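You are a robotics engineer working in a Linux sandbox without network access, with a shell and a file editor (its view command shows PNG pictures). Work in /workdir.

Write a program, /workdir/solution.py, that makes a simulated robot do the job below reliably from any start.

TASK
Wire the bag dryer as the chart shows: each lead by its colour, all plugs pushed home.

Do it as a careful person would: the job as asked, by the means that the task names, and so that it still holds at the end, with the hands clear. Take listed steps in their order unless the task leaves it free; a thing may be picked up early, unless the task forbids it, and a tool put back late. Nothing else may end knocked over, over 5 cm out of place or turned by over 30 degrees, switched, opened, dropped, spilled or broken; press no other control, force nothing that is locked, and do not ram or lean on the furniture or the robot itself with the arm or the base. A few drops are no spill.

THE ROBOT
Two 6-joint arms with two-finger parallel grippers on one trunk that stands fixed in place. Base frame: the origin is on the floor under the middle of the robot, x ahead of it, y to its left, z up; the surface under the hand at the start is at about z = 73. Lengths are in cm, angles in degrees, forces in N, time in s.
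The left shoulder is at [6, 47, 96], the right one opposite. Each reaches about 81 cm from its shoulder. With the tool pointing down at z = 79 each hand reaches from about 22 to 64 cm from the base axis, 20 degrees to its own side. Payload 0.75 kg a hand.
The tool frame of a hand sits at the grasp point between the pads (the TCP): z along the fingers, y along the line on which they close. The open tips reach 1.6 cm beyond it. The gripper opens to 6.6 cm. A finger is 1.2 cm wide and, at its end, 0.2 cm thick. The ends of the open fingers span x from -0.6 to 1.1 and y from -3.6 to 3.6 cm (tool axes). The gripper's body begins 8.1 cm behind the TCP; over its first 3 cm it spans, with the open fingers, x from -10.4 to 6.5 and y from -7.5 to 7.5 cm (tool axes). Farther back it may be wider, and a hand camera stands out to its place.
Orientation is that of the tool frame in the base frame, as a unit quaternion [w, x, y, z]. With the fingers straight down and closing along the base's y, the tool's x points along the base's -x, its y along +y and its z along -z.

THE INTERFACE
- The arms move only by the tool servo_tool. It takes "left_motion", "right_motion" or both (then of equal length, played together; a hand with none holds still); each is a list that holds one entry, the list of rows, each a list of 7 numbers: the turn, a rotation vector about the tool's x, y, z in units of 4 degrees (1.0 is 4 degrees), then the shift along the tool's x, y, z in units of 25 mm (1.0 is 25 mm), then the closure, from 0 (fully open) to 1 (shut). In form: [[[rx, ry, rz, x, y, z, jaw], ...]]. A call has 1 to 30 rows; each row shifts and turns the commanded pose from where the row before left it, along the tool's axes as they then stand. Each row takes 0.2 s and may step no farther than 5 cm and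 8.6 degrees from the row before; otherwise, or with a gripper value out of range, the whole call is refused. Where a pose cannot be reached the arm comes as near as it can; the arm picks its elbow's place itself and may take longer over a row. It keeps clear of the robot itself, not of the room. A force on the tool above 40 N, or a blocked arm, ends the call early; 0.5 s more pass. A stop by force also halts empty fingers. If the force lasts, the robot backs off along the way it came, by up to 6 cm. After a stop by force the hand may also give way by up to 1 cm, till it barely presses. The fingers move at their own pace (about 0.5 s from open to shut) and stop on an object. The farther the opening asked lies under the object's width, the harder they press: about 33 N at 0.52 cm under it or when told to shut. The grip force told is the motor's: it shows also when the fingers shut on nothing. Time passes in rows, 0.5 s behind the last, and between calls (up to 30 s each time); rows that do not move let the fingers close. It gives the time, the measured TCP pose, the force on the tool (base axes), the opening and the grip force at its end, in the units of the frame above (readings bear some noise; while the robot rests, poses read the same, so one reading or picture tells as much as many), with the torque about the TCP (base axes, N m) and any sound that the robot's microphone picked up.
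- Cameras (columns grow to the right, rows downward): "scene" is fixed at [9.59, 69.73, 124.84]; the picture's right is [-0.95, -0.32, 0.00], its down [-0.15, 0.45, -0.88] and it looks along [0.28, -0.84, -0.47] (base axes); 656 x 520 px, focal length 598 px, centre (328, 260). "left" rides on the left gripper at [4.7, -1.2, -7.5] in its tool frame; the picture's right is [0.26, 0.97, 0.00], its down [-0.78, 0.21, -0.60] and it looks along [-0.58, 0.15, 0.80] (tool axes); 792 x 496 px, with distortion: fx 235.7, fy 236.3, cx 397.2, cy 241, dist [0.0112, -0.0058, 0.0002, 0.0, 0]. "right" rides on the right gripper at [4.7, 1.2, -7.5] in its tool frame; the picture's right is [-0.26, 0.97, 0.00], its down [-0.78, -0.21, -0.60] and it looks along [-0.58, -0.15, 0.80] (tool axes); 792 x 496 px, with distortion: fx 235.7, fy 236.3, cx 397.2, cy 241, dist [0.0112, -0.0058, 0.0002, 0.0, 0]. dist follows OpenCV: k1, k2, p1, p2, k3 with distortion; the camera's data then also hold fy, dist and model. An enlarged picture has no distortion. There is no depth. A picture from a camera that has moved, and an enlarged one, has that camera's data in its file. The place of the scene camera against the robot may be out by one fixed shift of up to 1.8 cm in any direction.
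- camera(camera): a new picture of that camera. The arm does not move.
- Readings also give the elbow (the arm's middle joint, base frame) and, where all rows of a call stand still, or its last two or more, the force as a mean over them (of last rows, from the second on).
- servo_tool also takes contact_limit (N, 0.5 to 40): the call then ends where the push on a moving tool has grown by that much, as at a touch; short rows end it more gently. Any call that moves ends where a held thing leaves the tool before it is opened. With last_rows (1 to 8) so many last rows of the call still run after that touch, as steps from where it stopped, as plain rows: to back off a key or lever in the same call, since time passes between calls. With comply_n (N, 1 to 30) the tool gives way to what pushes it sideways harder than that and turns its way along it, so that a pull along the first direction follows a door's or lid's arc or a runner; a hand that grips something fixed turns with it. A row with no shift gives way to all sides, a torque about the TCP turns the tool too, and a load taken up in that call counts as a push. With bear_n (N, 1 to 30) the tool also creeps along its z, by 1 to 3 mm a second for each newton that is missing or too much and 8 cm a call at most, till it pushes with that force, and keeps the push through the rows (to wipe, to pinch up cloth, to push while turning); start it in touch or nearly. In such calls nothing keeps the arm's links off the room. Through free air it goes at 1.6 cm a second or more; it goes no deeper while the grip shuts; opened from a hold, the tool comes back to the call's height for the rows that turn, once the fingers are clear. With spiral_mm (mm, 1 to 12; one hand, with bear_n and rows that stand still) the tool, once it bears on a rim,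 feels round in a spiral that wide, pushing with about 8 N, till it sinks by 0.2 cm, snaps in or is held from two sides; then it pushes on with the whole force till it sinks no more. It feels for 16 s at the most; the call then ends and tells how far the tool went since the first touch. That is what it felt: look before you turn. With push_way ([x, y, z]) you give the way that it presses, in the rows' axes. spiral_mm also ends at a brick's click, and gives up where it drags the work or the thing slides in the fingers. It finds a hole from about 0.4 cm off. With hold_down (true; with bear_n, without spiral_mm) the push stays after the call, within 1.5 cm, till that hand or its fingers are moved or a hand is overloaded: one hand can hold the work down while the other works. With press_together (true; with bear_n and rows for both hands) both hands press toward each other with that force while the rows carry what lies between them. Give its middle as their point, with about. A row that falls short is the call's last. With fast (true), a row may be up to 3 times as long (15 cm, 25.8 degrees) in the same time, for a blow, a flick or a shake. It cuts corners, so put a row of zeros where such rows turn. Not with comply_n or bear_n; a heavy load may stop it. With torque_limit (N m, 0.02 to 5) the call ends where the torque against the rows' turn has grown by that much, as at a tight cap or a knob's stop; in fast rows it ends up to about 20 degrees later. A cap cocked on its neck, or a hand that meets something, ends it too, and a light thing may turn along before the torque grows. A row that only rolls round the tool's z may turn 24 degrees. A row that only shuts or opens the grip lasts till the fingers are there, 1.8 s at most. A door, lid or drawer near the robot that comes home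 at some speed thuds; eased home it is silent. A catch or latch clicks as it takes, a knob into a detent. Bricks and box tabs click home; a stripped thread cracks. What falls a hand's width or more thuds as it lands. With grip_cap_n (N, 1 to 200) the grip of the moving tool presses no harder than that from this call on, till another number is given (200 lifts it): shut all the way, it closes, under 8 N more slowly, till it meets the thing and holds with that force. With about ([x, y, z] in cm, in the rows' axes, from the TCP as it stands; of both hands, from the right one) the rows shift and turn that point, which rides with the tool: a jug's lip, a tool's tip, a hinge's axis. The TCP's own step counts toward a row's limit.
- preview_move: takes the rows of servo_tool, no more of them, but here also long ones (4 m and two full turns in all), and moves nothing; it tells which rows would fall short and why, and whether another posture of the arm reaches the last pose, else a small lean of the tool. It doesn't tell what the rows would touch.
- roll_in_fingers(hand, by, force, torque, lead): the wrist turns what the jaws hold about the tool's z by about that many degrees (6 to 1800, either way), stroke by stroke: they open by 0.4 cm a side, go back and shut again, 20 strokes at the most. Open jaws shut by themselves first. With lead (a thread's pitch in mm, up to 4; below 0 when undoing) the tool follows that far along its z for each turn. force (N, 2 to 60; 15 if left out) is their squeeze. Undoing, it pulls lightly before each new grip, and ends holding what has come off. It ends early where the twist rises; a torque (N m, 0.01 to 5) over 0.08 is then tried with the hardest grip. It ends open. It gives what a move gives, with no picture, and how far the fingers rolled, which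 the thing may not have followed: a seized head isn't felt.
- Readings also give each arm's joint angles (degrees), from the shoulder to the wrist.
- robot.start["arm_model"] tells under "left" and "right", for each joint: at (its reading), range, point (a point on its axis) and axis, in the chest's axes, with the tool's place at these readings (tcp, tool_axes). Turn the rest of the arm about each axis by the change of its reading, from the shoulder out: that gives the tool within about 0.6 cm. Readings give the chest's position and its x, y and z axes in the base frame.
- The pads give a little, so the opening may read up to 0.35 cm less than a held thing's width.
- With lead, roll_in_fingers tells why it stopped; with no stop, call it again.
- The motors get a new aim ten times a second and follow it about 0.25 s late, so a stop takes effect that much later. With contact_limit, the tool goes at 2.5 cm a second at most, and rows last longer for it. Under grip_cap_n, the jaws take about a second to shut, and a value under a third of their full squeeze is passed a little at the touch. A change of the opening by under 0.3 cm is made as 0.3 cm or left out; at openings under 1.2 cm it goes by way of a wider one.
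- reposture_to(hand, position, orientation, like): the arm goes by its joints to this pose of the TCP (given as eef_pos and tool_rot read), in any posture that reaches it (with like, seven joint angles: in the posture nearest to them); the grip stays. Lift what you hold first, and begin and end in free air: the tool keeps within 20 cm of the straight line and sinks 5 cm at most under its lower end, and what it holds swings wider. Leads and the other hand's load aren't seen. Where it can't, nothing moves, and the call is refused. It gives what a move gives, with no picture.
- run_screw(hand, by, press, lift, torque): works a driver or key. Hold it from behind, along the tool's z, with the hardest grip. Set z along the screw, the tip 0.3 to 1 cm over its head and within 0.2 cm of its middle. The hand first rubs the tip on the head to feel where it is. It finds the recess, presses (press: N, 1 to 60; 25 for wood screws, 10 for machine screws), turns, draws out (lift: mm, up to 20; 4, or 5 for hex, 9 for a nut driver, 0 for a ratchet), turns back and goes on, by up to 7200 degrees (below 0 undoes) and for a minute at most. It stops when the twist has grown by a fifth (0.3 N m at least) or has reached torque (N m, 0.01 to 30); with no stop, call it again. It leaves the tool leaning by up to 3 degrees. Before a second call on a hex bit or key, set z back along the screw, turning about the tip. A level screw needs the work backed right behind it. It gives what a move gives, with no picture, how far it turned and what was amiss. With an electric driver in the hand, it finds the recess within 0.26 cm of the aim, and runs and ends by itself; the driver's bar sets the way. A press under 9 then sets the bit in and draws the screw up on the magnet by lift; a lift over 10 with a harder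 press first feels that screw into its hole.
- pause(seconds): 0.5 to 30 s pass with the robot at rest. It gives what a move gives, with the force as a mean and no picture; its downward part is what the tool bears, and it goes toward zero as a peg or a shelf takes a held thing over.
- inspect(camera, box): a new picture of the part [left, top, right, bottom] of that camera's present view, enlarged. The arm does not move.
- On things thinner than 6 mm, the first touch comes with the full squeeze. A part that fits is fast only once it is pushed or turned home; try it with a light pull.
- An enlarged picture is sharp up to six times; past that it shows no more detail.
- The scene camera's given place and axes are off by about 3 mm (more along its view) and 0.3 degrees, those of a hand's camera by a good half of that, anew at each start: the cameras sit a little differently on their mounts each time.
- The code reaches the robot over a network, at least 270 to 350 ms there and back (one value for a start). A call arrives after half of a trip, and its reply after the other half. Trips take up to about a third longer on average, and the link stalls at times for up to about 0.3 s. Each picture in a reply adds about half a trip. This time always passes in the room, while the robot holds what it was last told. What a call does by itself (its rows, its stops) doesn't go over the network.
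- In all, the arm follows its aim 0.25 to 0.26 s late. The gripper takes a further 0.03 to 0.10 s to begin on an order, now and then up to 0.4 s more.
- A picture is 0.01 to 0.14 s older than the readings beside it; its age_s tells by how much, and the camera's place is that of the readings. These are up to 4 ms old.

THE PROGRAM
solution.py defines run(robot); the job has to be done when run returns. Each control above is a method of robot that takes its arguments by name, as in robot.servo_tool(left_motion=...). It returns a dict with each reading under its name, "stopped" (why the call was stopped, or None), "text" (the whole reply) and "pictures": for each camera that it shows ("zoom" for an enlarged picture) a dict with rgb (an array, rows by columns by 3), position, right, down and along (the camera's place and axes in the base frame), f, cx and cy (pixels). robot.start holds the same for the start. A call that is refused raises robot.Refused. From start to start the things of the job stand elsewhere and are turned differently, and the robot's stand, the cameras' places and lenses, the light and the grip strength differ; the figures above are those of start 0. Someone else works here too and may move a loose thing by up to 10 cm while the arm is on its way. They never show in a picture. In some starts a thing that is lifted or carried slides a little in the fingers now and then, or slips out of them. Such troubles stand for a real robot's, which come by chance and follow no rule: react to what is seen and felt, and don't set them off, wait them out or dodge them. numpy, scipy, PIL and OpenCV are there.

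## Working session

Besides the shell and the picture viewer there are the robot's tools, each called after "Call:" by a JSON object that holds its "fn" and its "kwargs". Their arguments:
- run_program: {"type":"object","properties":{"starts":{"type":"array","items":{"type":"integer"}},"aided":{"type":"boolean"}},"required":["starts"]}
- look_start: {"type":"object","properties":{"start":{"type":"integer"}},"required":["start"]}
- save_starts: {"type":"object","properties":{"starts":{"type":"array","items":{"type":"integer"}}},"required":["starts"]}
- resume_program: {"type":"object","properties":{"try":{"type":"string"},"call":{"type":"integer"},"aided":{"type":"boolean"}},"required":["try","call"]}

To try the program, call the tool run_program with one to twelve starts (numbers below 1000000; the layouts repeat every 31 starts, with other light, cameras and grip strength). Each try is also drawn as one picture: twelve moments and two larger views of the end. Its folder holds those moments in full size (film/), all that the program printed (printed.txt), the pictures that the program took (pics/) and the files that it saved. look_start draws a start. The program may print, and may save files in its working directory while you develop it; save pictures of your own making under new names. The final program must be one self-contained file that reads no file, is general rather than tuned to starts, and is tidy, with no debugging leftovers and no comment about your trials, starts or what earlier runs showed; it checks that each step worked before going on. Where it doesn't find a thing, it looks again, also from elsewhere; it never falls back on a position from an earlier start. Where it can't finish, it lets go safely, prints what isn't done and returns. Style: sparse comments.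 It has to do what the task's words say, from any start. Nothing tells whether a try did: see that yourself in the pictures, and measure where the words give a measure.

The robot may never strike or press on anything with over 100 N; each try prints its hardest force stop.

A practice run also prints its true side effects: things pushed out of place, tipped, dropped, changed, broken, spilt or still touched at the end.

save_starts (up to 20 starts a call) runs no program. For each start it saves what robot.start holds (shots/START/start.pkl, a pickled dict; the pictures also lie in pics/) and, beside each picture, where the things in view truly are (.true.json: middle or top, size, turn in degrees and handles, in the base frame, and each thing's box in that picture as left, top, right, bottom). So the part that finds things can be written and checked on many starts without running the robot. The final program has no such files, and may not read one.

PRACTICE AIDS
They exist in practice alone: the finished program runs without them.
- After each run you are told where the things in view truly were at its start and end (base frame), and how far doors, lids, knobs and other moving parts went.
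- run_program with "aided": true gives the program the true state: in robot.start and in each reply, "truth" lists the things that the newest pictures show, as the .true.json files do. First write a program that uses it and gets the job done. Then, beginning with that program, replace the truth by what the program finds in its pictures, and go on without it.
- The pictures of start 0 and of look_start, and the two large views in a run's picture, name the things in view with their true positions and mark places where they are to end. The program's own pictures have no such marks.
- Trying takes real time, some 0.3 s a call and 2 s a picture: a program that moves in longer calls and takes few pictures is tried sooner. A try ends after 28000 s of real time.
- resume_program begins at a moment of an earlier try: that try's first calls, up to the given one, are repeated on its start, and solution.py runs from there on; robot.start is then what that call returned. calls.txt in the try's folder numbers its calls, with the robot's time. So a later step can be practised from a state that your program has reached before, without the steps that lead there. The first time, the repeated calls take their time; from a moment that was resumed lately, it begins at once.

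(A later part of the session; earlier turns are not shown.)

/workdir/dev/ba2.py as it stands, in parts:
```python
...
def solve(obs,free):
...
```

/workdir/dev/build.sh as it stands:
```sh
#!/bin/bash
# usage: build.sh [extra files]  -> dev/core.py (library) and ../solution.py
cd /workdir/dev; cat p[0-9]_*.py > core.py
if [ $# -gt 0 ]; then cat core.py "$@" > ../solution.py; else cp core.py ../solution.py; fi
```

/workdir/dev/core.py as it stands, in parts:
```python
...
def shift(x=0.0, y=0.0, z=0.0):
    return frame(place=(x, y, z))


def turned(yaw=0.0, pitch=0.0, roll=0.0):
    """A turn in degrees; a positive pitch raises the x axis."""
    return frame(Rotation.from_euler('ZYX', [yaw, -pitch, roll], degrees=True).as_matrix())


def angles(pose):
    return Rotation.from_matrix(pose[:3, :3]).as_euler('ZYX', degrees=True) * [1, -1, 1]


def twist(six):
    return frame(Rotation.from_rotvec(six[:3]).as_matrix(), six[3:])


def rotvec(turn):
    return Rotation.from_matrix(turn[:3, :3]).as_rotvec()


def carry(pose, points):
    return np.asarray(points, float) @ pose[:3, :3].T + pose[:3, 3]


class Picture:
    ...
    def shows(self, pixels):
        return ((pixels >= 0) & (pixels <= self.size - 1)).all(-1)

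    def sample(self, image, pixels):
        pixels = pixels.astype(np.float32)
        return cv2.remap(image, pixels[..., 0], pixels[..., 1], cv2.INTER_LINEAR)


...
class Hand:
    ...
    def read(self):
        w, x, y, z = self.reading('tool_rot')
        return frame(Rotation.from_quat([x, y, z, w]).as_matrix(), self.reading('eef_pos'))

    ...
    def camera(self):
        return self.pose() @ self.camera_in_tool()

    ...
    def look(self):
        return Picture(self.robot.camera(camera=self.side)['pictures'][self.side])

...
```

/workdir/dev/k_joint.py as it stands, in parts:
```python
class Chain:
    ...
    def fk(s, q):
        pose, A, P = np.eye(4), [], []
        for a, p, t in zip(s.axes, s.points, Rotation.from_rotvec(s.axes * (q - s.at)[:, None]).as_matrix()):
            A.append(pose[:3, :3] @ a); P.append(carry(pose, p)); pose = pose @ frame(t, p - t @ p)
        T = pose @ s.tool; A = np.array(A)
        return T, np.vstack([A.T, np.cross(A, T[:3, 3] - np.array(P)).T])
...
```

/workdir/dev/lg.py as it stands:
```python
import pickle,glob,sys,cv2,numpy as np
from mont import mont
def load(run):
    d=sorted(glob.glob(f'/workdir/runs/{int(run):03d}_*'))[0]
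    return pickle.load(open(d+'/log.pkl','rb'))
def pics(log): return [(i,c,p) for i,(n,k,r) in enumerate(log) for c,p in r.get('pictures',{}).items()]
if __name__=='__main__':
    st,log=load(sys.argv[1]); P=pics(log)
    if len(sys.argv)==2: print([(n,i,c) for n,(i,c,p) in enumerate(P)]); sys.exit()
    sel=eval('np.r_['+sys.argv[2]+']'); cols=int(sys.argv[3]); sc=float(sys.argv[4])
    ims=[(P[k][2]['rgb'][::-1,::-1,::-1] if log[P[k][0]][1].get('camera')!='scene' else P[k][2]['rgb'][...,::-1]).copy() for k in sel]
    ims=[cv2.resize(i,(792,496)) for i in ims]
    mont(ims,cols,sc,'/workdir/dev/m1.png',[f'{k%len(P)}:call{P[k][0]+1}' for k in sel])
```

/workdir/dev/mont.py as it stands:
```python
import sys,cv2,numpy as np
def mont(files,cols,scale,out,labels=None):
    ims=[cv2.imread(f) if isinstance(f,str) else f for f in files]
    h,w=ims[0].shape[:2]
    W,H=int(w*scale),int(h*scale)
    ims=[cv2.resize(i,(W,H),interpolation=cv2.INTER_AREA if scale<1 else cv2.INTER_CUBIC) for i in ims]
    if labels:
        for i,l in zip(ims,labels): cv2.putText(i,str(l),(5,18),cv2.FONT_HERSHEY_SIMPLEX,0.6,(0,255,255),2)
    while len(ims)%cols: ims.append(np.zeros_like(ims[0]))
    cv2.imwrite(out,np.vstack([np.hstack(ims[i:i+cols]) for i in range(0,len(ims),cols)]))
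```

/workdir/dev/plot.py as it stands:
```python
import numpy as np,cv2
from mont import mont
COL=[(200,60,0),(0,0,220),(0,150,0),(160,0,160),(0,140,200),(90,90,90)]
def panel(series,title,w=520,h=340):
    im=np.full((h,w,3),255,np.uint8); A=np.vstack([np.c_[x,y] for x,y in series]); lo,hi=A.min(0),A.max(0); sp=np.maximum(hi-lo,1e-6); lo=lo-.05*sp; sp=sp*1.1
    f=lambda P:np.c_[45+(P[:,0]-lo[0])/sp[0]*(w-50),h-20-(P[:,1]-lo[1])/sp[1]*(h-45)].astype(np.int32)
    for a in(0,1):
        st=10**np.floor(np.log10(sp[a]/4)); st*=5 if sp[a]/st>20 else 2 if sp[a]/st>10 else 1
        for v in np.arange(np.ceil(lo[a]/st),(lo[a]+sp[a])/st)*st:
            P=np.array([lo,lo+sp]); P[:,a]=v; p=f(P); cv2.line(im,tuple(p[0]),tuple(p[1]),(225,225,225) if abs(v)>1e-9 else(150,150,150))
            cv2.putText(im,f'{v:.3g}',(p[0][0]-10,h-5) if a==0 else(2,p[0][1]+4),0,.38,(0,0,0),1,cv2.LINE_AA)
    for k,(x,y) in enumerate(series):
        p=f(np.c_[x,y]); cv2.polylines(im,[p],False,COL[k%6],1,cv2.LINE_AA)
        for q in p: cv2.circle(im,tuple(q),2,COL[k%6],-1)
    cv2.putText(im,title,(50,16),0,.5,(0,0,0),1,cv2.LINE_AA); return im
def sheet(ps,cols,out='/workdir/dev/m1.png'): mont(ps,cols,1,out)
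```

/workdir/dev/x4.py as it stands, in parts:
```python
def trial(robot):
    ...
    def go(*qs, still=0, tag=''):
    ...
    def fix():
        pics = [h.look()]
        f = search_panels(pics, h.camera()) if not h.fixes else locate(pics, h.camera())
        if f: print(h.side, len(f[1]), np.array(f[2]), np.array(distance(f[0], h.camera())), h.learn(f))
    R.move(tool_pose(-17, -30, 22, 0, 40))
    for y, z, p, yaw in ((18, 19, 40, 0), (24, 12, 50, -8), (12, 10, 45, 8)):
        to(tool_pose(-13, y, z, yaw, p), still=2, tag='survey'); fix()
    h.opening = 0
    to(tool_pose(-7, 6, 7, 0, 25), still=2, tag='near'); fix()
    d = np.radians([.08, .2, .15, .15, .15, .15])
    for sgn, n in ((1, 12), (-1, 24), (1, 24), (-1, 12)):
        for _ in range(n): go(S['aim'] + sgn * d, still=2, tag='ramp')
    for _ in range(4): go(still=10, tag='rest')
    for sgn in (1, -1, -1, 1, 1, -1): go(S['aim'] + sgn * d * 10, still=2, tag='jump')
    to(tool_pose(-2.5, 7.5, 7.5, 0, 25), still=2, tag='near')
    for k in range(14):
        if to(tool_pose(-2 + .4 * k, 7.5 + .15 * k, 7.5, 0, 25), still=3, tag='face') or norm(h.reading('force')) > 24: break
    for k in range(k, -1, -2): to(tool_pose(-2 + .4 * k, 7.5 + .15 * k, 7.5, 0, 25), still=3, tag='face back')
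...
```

View /workdir/dev/m1.png

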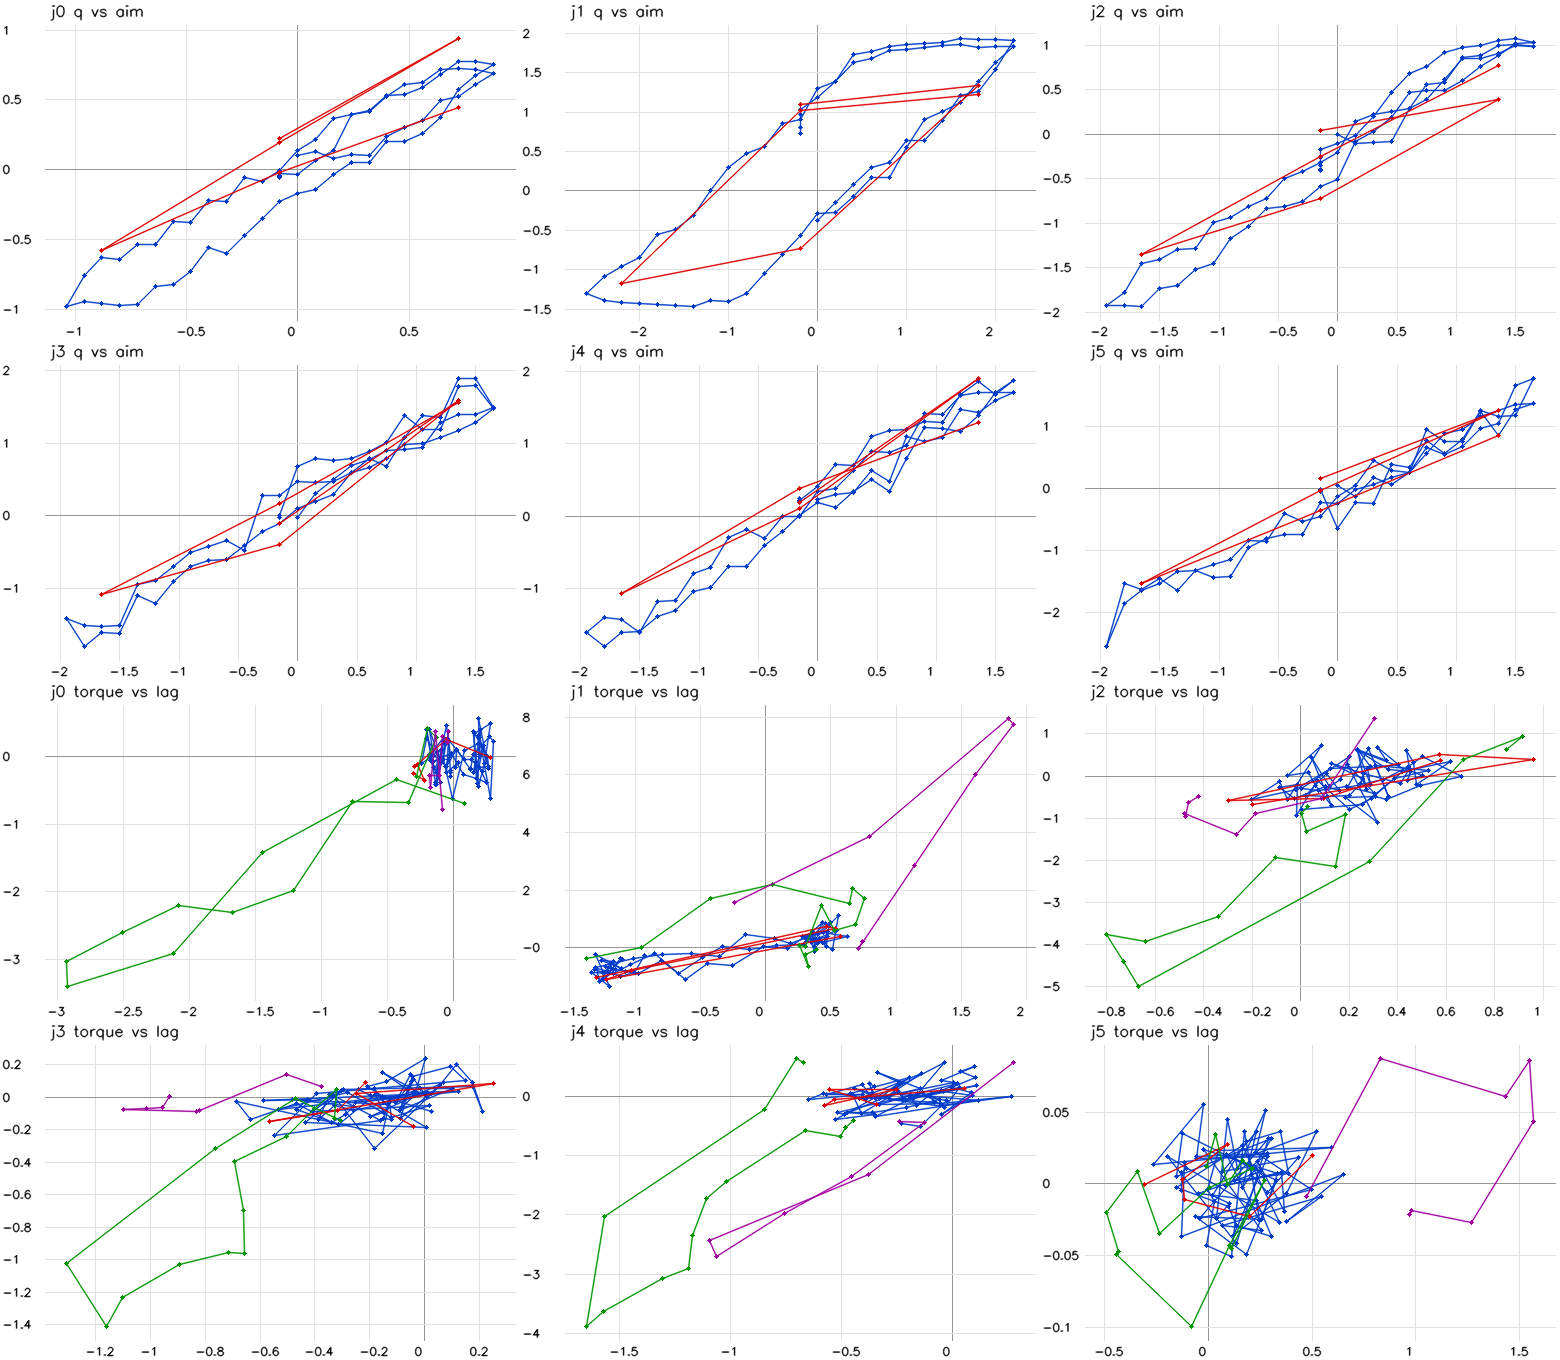

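```bash
cd /workdir/dev; cat > t13.py <<'E'
from replay import *
exec(open('k_joint.py').read())
import pickle
from plot import *
rec=pickle.load(open('../runs/009_start0/rec.pkl','rb')); st,log=load(9); ch=Chain(Dummy(st),'left')
m=[r for r in rec if r[0] in('ramp','rest')]; T0=ch.fk(m[0][2])[0]
def six(q): T=ch.fk(q)[0]; return np.r_[T[:3,3]-T0[:3,3],np.degrees(rotvec(T[:3,:3]@T0[:3,:3].T))]
A=np.array([six(r[2]) for r in m]); Q=np.array([six(r[3]) for r in m]); n=np.arange(len(m))
lag=np.degrees([r[2]-r[3] for r in m])
sheet([panel([(n,(A-Q)[:,j]),(n,A[:,j]/10)],'xyzabc'[j]+' aim-actual') for j in range(6)]+[panel([(n,lag[:,j])],f'lag {j}') for j in range(6)],3)
print(np.degrees(m[0][2]))
E
python3 t13.py
```

```text
[ 55.69  40.5   85.23 -27.59  45.4   76.24]
```

View /workdir/dev/m1.png

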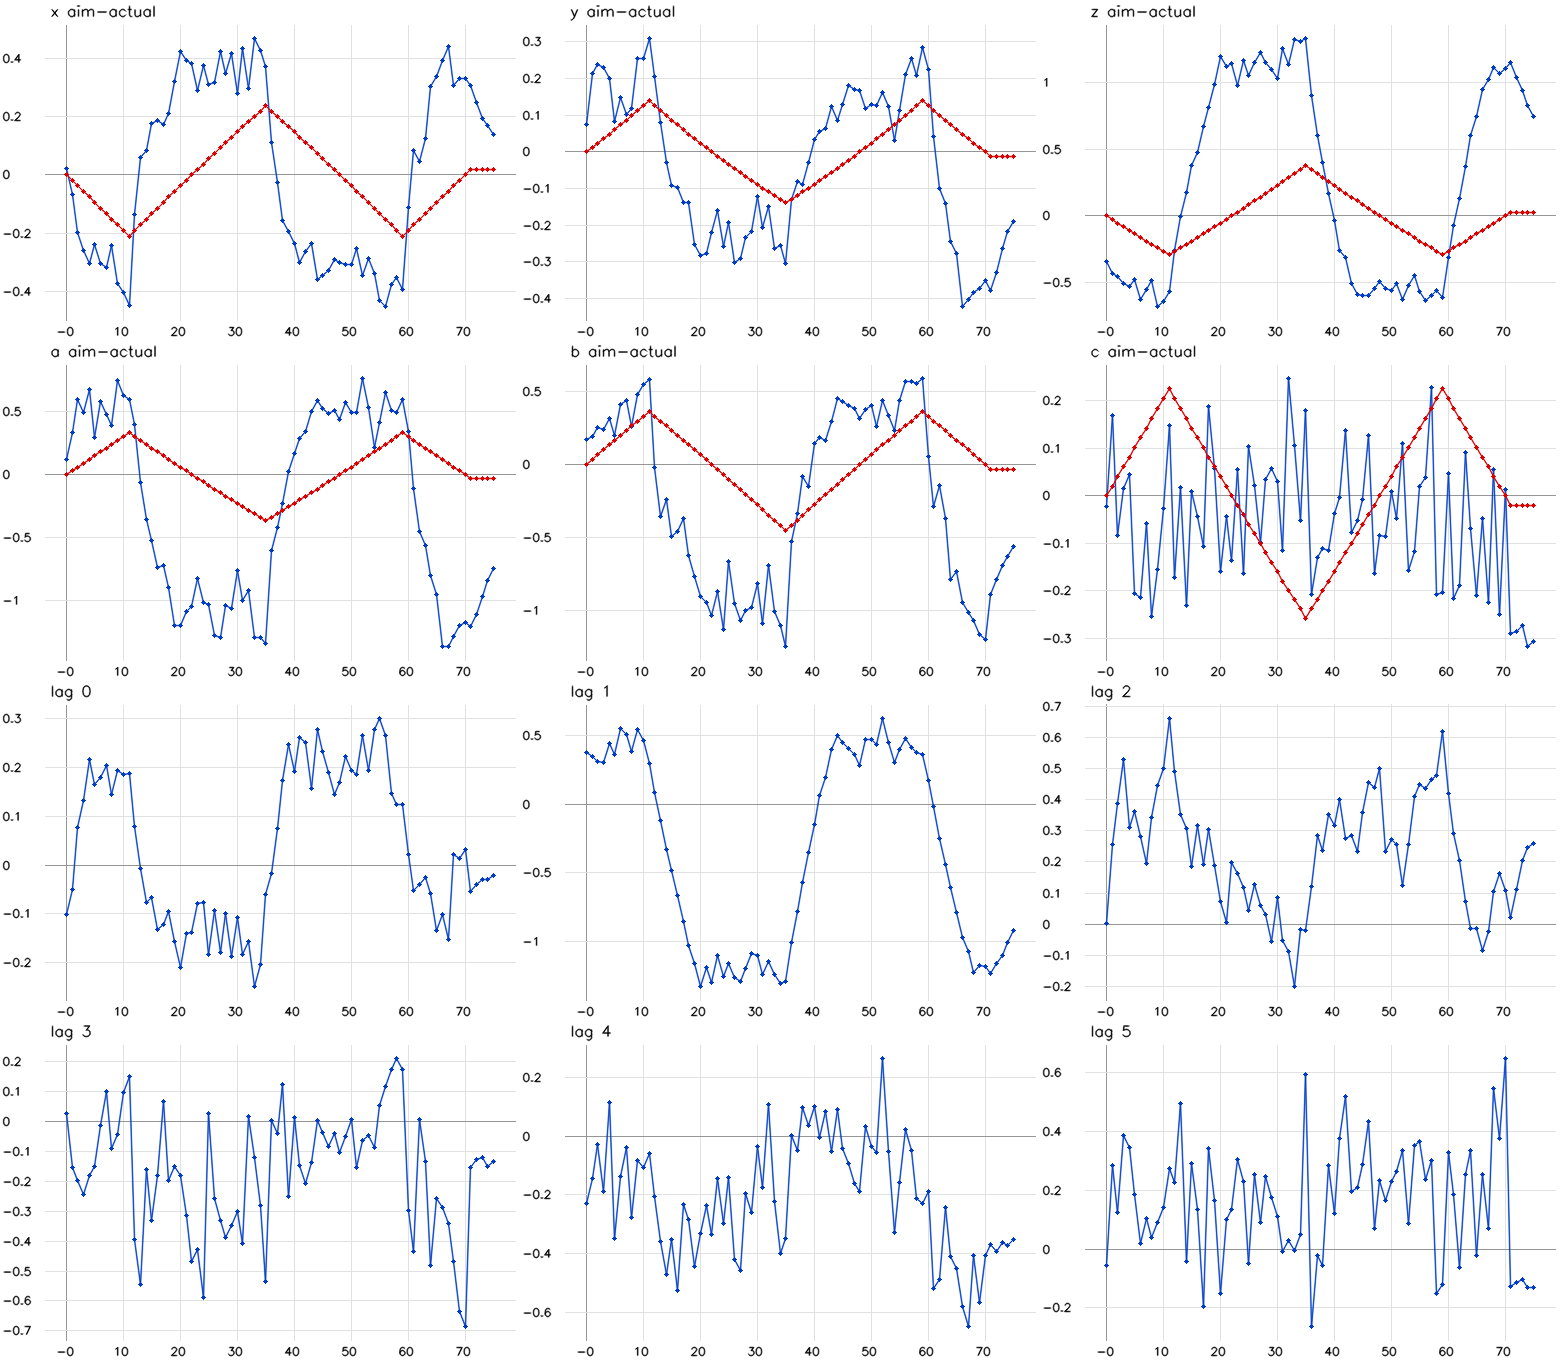

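```bash
cd /workdir/dev; python3 - <<'E'
s=open('x4.py').read()
a=s.index("    d = np.radians([.08"); 
s=s[:a]+'''    e = np.eye(6)
    for _ in range(24): go(S['aim'] + e[5] * np.radians(.1), still=2, tag='roll'); h.look()
    for _ in range(30): go(S['aim'] + e[0] * np.radians(.03), still=2, tag='waist'); h.look()
    for _ in range(8): go(S['aim'] + e[0] * np.radians(.0005), still=2, tag='tiny')
    for _ in range(30): go(S['aim'] + e[2] * np.radians(.05), still=0, tag='elbow')
    for _ in range(30): go(S['aim'] - e[4] * np.radians(.07), still=0, tag='wrist')
    pickle.dump(rec, open('rec.pkl', 'wb'))
'''
open('x5.py','w').write(s)
E
./build.sh d_log.py k_joint.py x5.py
```

```text
(no output)
```

Call:
{"fn": "run_program", "kwargs": {"starts": [0], "aided": false}}

```text
start 0: the program ran to its end; ended at 199 s after 185 calls; force stops 0; side effects: none; picture: runs/010_start0/film.png
truly, at the start (base frame, cm): red lead middle [24.5, 15.0, 73.2]; red plug middle [36.0, 1.5, 73.6], turned -90.0 degrees; red plug middle [35.8, 28.5, 73.6], turned -90.0 degrees; white lead middle [28.7, 13.1, 73.3]; white plug middle [37.6, 5.9, 73.6], turned -86.0 degrees; white plug middle [36.6, 21.4, 73.6], turned -86.0 degrees; yellow lead middle [32.6, -15.2, 73.3]; yellow plug middle [42.4, -9.4, 73.6], turned -102.0 degrees; yellow plug middle [39.1, -24.5, 73.6], turned -102.0 degrees; blue lead middle [26.8, -17.8, 73.2]; blue plug middle [37.7, -4.0, 73.6], turned -88.0 degrees; blue plug middle [38.5, -31.0, 73.6], turned -88.0 degrees; wiring chart middle [70.4, -0.6, 86.3], turned -88.0 degrees
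truly, at the end (base frame, cm): red lead middle [24.5, 15.0, 73.2]; red plug middle [36.0, 1.5, 73.6], turned -90.0 degrees; red plug middle [35.8, 28.5, 73.6], turned -90.0 degrees; white lead middle [28.7, 13.1, 73.3]; white plug middle [37.6, 5.9, 73.6], turned -86.0 degrees; white plug middle [36.6, 21.4, 73.6], turned -86.0 degrees; yellow lead middle [32.6, -15.2, 73.3]; yellow plug middle [42.4, -9.4, 73.6], turned -102.0 degrees; yellow plug middle [39.1, -24.5, 73.6], turned -102.0 degrees; blue lead middle [26.8, -17.8, 73.2]; blue plug middle [37.7, -4.0, 73.6], turned -88.0 degrees; blue plug middle [38.5, -31.0, 73.6], turned -88.0 degrees; wiring chart middle [70.4, -0.6, 86.3], turned -88.0 degrees
left 38 [0.14 0.07] [2.01 2.6 ] True
left 48 [0.12 0.05] [0.21 0.67] True
left 34 [0.2  0.08] [0.15 0.2 ] True
left 30 [0.15 0.05] [0.11 0.26] True
```

```bash
cd /workdir/dev; cat > t14.py <<'E'
from replay import *
exec(open('k_joint.py').read())
import pickle
from plot import *
rec=pickle.load(open('../runs/010_start0/rec.pkl','rb')); st,log=load(10); ch=Chain(Dummy(st),'left')
C=[];Rd=[]
for i,h,ps in walk(10):
    C.append(h.fix[0]); Rd.append(ps[0].read)
C=C[4:];Rd=Rd[4:]; M=h.mount
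ps=[]
for tag,j in(('roll',5),('waist',0),('tiny',0),('elbow',2),('wrist',4)):
    m=[r for r in rec if r[0]==tag]; A=np.degrees([r[2] for r in m]); Q=np.degrees([r[3] for r in m]); n=np.arange(len(m))
    ps.append(panel([(n,Q[:,k]-Q[0,k]) for k in range(6)],tag+' all q'))
    P=np.array([ch.fk(r[3])[0][:3,3] for r in m]); ps.append(panel([(n,P[:,k]-P[0,k]) for k in range(3)],tag+' tcp'))
for sl,tag in((slice(0,24),'roll'),(slice(24,54),'waist')):
    f=lambda X:np.array([np.degrees(rotvec(inv(X[0]@inv(M))@x@inv(M))) for x in X]); a,b=f(C[sl]),f(Rd[sl]); n=np.arange(len(a))
    ps.append(panel([(n,a[:,2]),(n,b[:,2]),(n,a[:,1]),(n,b[:,1])],tag+' rz seen, read; ry seen, read'))
sheet(ps,3)
E
python3 t14.py
```

```text
(no output)
```

View /workdir/dev/m1.png

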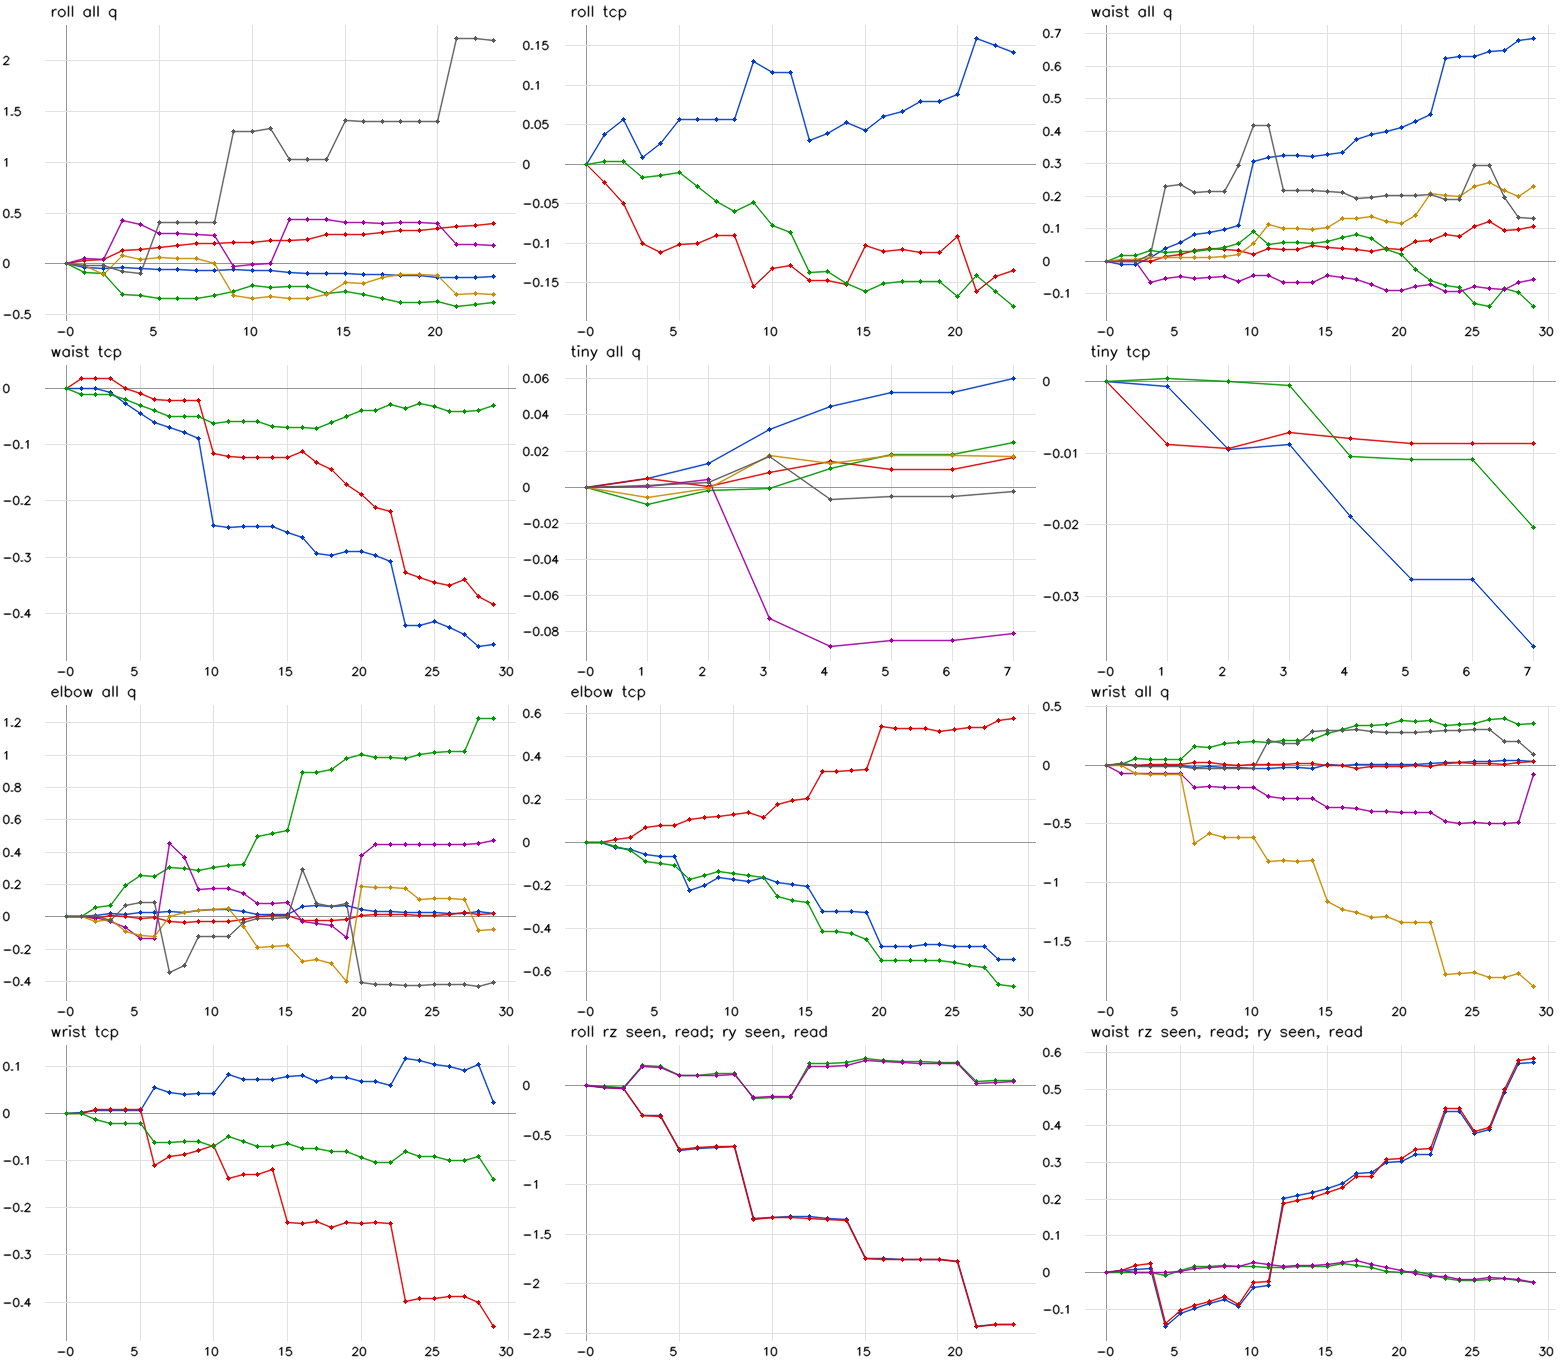

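```bash
cd /workdir/dev
python3 lg.py 7; python3 lg.py 6 | tail -c 400
```

```text
[(0, 3, 'left'), (1, 6, 'left'), (2, 9, 'left'), (3, 12, 'right'), (4, 15, 'right'), (5, 18, 'right'), (6, 21, 'right'), (7, 22, 'zoom'), (8, 72, 'left'), (9, 73, 'zoom'), (10, 79, 'left'), (11, 80, 'zoom'), (12, 82, 'left'), (13, 83, 'zoom'), (14, 88, 'left'), (15, 89, 'zoom'), (16, 93, 'left'), (17, 94, 'zoom'), (18, 97, 'left'), (19, 98, 'zoom'), (20, 99, 'zoom'), (21, 103, 'right'), (22, 104, 'zoom'), (23, 106, 'right'), (24, 107, 'zoom'), (25, 108, 'left'), (26, 109, 'zoom'), (27, 111, 'right'), (28, 112, 'zoom'), (29, 113, 'left'), (30, 114, 'zoom'), (31, 116, 'right'), (32, 117, 'zoom'), (33, 118, 'left'), (34, 119, 'zoom'), (35, 121, 'right'), (36, 122, 'zoom'), (37, 123, 'left'), (38, 124, 'zoom')]
[(0, 3, 'left'), (1, 6, 'left'), (2, 9, 'left'), (3, 12, 'right'), (4, 15, 'right'), (5, 18, 'right'), (6, 21, 'right'), (7, 22, 'zoom'), (8, 72, 'left'), (9, 73, 'zoom'), (10, 79, 'left'), (11, 80, 'zoom'), (12, 82, 'left'), (13, 83, 'zoom'), (14, 88, 'left'), (15, 89, 'zoom'), (16, 93, 'left'), (17, 94, 'zoom'), (18, 97, 'left'), (19, 98, 'zoom'), (20, 99, 'zoom')]
```

```bash
cd /workdir/dev; python3 lg.py 7 "10,11,13,18,19,22" 2 1
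```

```text
(no output)
```

View /workdir/dev/m1.png

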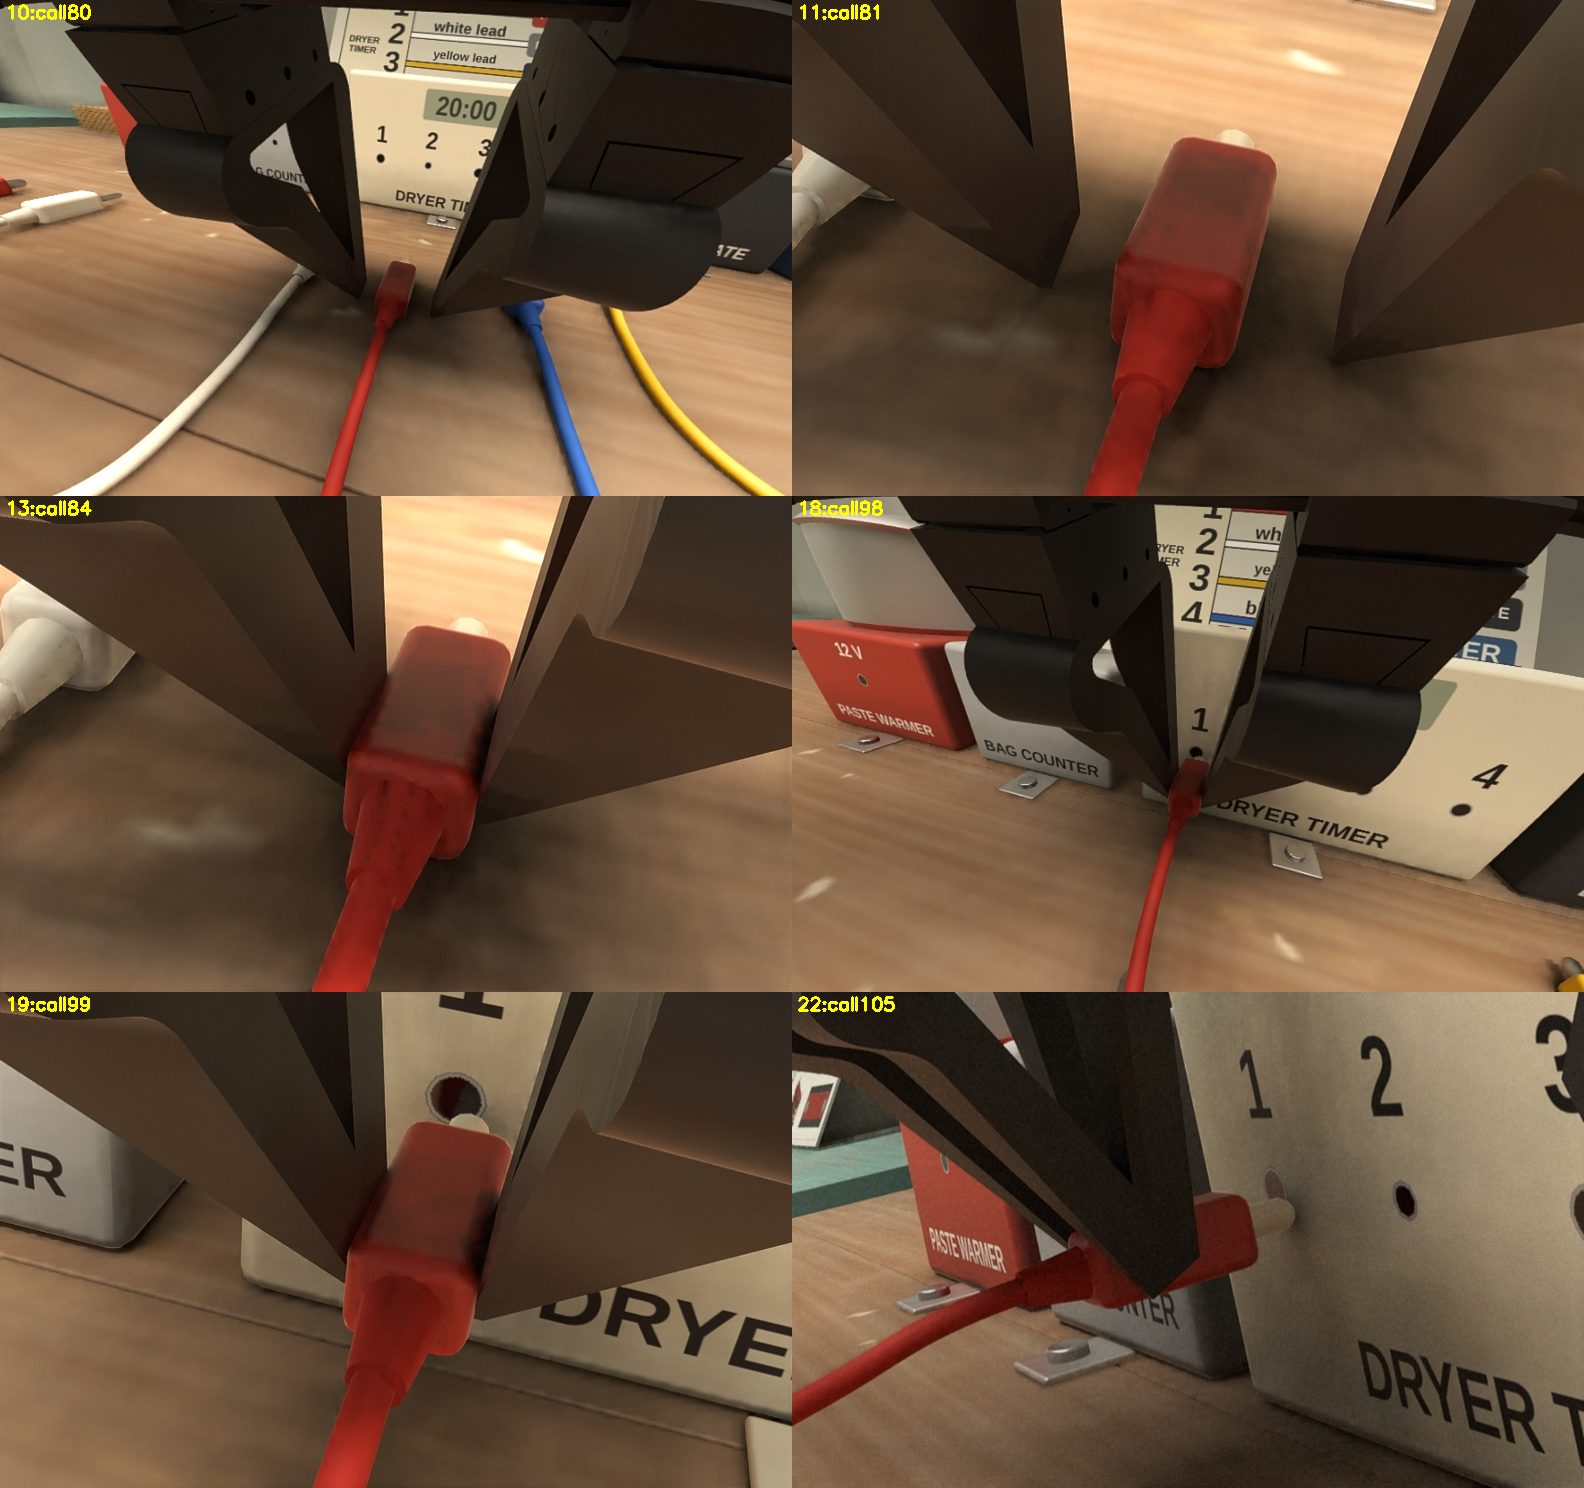

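```bash
cd /workdir/dev; cat > p3_plugs.py <<'E'

# ---------------------------------------------------------------- the plugs

# A plug's frame lies in the middle of its body's front face, x along the pin.
SHAPE = dict(length=2.6, width=1.3, height=1.2, edge=0.16, sleeve=1.2, thick=0.42, thin=0.27)
PIN = {'red': 1.0, 'white': 1.4, 'yellow': 1.0, 'blue': 1.0}
# weights on log red, green and blue that set each colour off against the bench and the fingers
TINT = {'red': (1, -1, 0), 'white': (-0.5, 0, 1.5), 'yellow': (0.5, 0.5, -0.8), 'blue': (-0.7, 0, 0.8)}
CIRCLE = np.array([(np.cos(a), np.sin(a)) for a in np.linspace(0, 2 * np.pi, 24, endpoint=False)])


def tint(rgb, colour):
    return np.log(rgb + np.float32(8)) @ np.float32(TINT[colour])


def plug_hulls(picture, pose):
    """The outlines of body, sleeve and cord, each as points of the plug's frame and as pixels."""
    length, width, height, edge, sleeve, thick, thin = SHAPE.values()
    corners = np.array([(x, y, z) for x in (-edge, edge - length) for y in (edge - width / 2, width / 2 - edge)
                        for z in (edge - height / 2, height / 2 - edge)])
    sight = corners - inv(pose)[:3, 3]
    across = np.cross(sight, pose[1, :3])
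    axes = np.stack([across, np.cross(sight, across)], 1)
    body = corners[:, None] + edge * CIRCLE @ (axes / norm(axes, axis=2, keepdims=True))

    def cone(*rings):
        return np.vstack([np.insert(radius * CIRCLE, 0, x, axis=1) for x, radius in rings])

    hulls = []
    for points in (body.reshape(-1, 3), cone((-length, thick), (-length - sleeve, thin)),
                   cone((-length - sleeve, 0.25), (-length - sleeve - 1, 0.35))):
        pixels = picture.pixels(carry(pose, points)).astype(np.float32)
        order = cv2.convexHull(pixels, returnPoints=False)[:, 0]
        hulls.append((points[order], pixels[order]))
    return hulls


def plug_outline(picture, pose, count=110):
    """Points along the plug's silhouette, with their pixels and outward normals."""
    hulls, found = plug_hulls(picture, pose), []
    gap = cv2.arcLength(hulls[0][1], True) / count
    for part, (points, pixels) in enumerate(hulls[:2]):
        sides = np.roll(pixels, -1, 0) - pixels
        ends = np.r_[0, np.cumsum(norm(sides, axis=1))]
        for along in np.arange(0, ends[-1], gap):
            i = np.searchsorted(ends, along, 'right') - 1
            point = points[i] + (points[(i + 1) % len(points)] - points[i]) * (along - ends[i]) / norm(sides[i])
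            found.append((*point, sides[i, 1] / norm(sides[i]), -sides[i, 0] / norm(sides[i]), part))
    found = np.array(found)
    pixels = picture.pixels(carry(pose, found[:, :3]))
    bare = [picture.shows(pixel) and all(cv2.pointPolygonTest(hull[1], tuple(pixel), True) < -gap
                                         for other, hull in enumerate(hulls) if other != part)
            for pixel, part in zip(pixels, found[:, 5])]
    return found[bare, :3], pixels[bare], found[bare, 3:5]


def find_edges(picture, colour, pixels, normals, reach, scale):
    """How far along each normal the colour ends, and how clearly; `scale` is the pixels to a cm."""
    span = int(np.clip(scale / 30, 1.5, 4) + 0.5)
    steps = np.arange(-reach - span - 1, reach + span + 2)
    line = pixels[:, None] + normals[:, None] * steps[:, None]
    aside = normals[:, None, ::-1] * (1, -1) * span / 2
    rgb = np.mean([picture.sample(picture.rgb, line + k * aside) for k in (-1, 0, 1)], 0, dtype=np.float32)
    tints = tint(rgb, colour)
    drop = np.clip(tints[:, :-2 * span] - tints[:, 2 * span:], 0, 0.7)
    slope = norm((rgb[:, :-2] - rgb[:, 2:]) * (0.55, 0.77, 0.33), axis=2)
    slope = slope[:, span - 1:slope.shape[1] - span + 1]
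    score = drop * np.sqrt(slope) * np.exp(-0.5 * (steps[span:-span] / reach) ** 2)
    rows, best = np.arange(len(score)), score[:, 1:-1].argmax(1) + 1
    a, b, c = (slope[rows, best + k] for k in (-1, 0, 1))
    fine = np.clip((c - a) / np.maximum(2 * (2 * b - a - c), 1e-3), -1, 1)
    return steps[span:-span][best] + fine, np.clip(drop[rows, best] / 0.35, 0, 1) * np.clip(b / 10, 0, 1)


def fit_plug(picture, colour, prior, slack, reach):
    """The plug's pose in the camera's frame, and the share of its outline that the picture bears out.

    `slack` is how far it may be from the prior, as roll, pitch, yaw (degrees) and x, y, z; `reach` is in cm.
    """
    pose, sigma = prior, np.r_[np.radians(slack[:3]), slack[3:]]
    six, scale = np.zeros(6), picture.focal[0] / max(prior[2, 3], 3)
    noise = np.hypot(0.35, 0.006 * scale)
    for radius in np.geomspace(max(reach * scale, 4 * noise), max(2, 4 * noise), 6):
        points, pixels, normals = plug_outline(picture, pose)
        if len(points) < 40:
            return pose, 0.0
        offsets, clear = find_edges(picture, colour, pixels, normals, round(radius), scale)
        edges = pixels + normals * offsets[:, None]

        def misses(six):
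            return ((picture.pixels(carry(prior @ twist(six), points)) - edges) * normals).sum(1)

        now = misses(six)
        slope = np.column_stack([(misses(six + 1e-4 * e) - now) / 1e-4 for e in np.eye(6)])
        step = np.zeros(6)
        for width in np.geomspace(radius / 2, max(noise, radius / 6), 4):
            weights = clear / (1 + ((now + slope @ step) / width) ** 2) / (3 * noise) ** 2
            step = -np.linalg.solve(slope.T * weights @ slope + np.diag(sigma ** -2),
                                    slope.T * weights @ now + six / sigma ** 2)
        six = six + step
        pose = prior @ twist(six)
    return pose, float(np.mean(clear * (abs(now + slope @ step) < 2.5 * noise)))
E
./build.sh; cat > vis.py <<'E'
from replay import *
from mont import mont
def draw(p,colour,T,size=480,label=''):
    P,px,N=plug_outline(p,T); sc=p.focal[0]/T[2,3]; off,cl=find_edges(p,colour,px,N,max(2,int(sc*.06)),sc)
    H=plug_hulls(p,T); allp=np.vstack([H[0][1],H[1][1]]); lo,hi=allp.min(0),allp.max(0); c=(lo+hi)/2; k=size/((hi-lo).max()*1.25)
    A=np.array([[-k,0,size/2+k*c[0]],[0,-k,size/2+k*c[1]]]); im=cv2.warpAffine(p.rgb[...,::-1],A,(size,size),flags=cv2.INTER_CUBIC); f=lambda u:((u@A[:,:2].T+A[:,2])*16).astype(np.int32)
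    for u,n,o,c_ in zip(px,N,off,cl):
        cv2.circle(im,tuple(f(u)),18,(0,255,0),-1,cv2.LINE_AA,4)
        if c_>.4: cv2.circle(im,tuple(f(u+n*o)),18,(255,0,255),-1,cv2.LINE_AA,4)
    cv2.circle(im,tuple(f(p.pixels(carry(T,(PIN[colour],0,0))))),40,(255,255,0),1,cv2.LINE_AA,4)
    cv2.putText(im,label,(4,size-8),0,.5,(0,255,255),1,cv2.LINE_AA); return im
E
cat > t15.py <<'E'
from vis import *
import core
V=[]
for i,h,ps in walk(8):
    if len(ps)<2: continue
    col='red' if i<36 else 'white' if i<60 else 'blue' if i<108 else 'yellow'
    cal=h.calibration; B=shift(*cal.values[:3])@turned(cal.values[3]); C=h.fix[0] if h.fix and len(h.fix[1])>10 else h.camera()
    P=max([inv(B)@shift(*t['centre'])@turned(t['yaw']+90)@shift(2.4-PIN[col]+(PIN[col]-1)/2) for t in h.robot.start['truth'] if t['name']==col+' plug'],key=lambda p:p[1,3]*h.sign)
    P[2,3]=.6
    T,q=fit_plug(ps[0],col,inv(C)@P,(1,1,5,.5,.5,.1),.5); T,q2=fit_plug(ps[1],col,T,(1,1,2,.3,.3,.3),.15)
    W=inv(P)@C@T; print(i,col,h.fix and len(h.fix[1]),W[:3,3],angles(W),round(q,2),round(q2,2)); V.append([ps[1],col,T])
mont([draw(*v,400) for v in V],4,1,'m1.png')
keys=['length','width','height','edge','sleeve','thick','thin']
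for it in range(6):
    D=[]
    for v in V:
        p,col,T=v; P,px,N=plug_outline(p,T); off,cl=find_edges(p,col,px,N,5,p.focal[0]/T[2,3]); D.append((px+N*off[:,None],N,cl))
    def res(k,x):
        p,col,T=V[k]; E,N,cl=D[k]; H=plug_hulls(p,T@twist(x))
        return np.array([max(cv2.pointPolygonTest(h[1],tuple(e),True) for h in H[:2]) for e in E])*cl
    free=[0,2,3,4,5,6]; r0=[res(k,np.zeros(6)) for k in range(len(V))]; rows=[]
    for k in range(len(V)):
        J=np.zeros((len(r0[k]),6*len(V)+len(free)))
        for a in range(6): J[:,6*k+a]=(res(k,np.eye(6)[a]*3e-3)-r0[k])/3e-3
        for a,f in enumerate(free):
            SHAPE[keys[f]]+=.005; J[:,6*len(V)+a]=(res(k,np.zeros(6))-r0[k])/.005; SHAPE[keys[f]]-=.005
        rows.append(J)
    J=np.vstack(rows); r=np.concatenate(r0); w=1/(1+(r/.7)**2); pri=np.r_[np.tile([2500,2500,100,1,1,1],len(V)),[1]*len(free)]
    d=-np.linalg.solve(J.T*w@J+np.diag(pri),J.T*w@r)
    for k,v in enumerate(V): v[2]=v[2]@twist(d[6*k:6*k+6])
    for a,f in enumerate(free): SHAPE[keys[f]]+=d[6*len(V)+a]
    print(np.median(abs(r)),{k:round(float(v),3) for k,v in SHAPE.items()})
mont([draw(*v,400) for v in V],4,1,'m2.png')
E
python3 t15.py
```

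```text
24 red 15 [-0.18 -0.09 -0.26] [-0.21  1.03  2.11] 0.89 0.85
29 red 13 [ 0.12 -0.35 -0.57] [ 0.29  0.32 -0.04] 0.66 0.67
34 red 13 [-0.37  0.05 -0.01] [-0.03  0.31  2.21] 0.95 0.88
39 white 13 [-0.23  0.2  -0.12] [-0.59  0.92  1.91] 0.97 0.84
45 white 20 [ 0.11 -0.16 -0.55] [ 0.18  0.39 -0.24] 0.66 0.64
50 white 14 [-0.21  0.13  0.01] [-0.25  0.21  2.52] 0.98 0.87
89 blue 8 [-0.21  0.17 -0.06] [ 0.26  0.73 -1.18] 0.92 0.9
97 blue 8 [-0.14  0.06 -0.11] [-0.37  0.67  1.39] 0.9 0.9
105 blue 8 [-0.21 -0.07 -0.24] [-0.17  0.59  0.08] 0.88 0.91
111 yellow 10 [-0.15  0.19 -0.09] [ 0.58  0.91 -2.02] 0.97 0.86
119 yellow 15 [-0.2   0.25 -0.11] [-0.09  1.06  0.09] 0.97 0.93
127 yellow 16 [-0.26  0.17 -0.13] [-0.01  0.95  0.23] 0.97 0.93
0.39441151622042225 {'length': 2.677, 'width': 1.3, 'height': 1.216, 'edge': 0.22, 'sleeve': 1.165, 'thick': 0.425, 'thin': 0.263}
0.18760289370116917 {'length': 2.736, 'width': 1.3, 'height': 1.207, 'edge': 0.25, 'sleeve': 1.141, 'thick': 0.422, 'thin': 0.26}
0.12098695962215612 {'length': 2.766, 'width': 1.3, 'height': 1.204, 'edge': 0.261, 'sleeve': 1.115, 'thick': 0.421, 'thin': 0.262}
0.0933831919118425 {'length': 2.778, 'width': 1.3, 'height': 1.208, 'edge': 0.266, 'sleeve': 1.081, 'thick': 0.42, 'thin': 0.266}
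0.09458683952509442 {'length': 2.784, 'width': 1.3, 'height': 1.21, 'edge': 0.267, 'sleeve': 1.069, 'thick': 0.42, 'thin': 0.269}
0.09466208454695227 {'length': 2.788, 'width': 1.3, 'height': 1.212, 'edge': 0.267, 'sleeve': 1.045, 'thick': 0.42, 'thin': 0.272}
```

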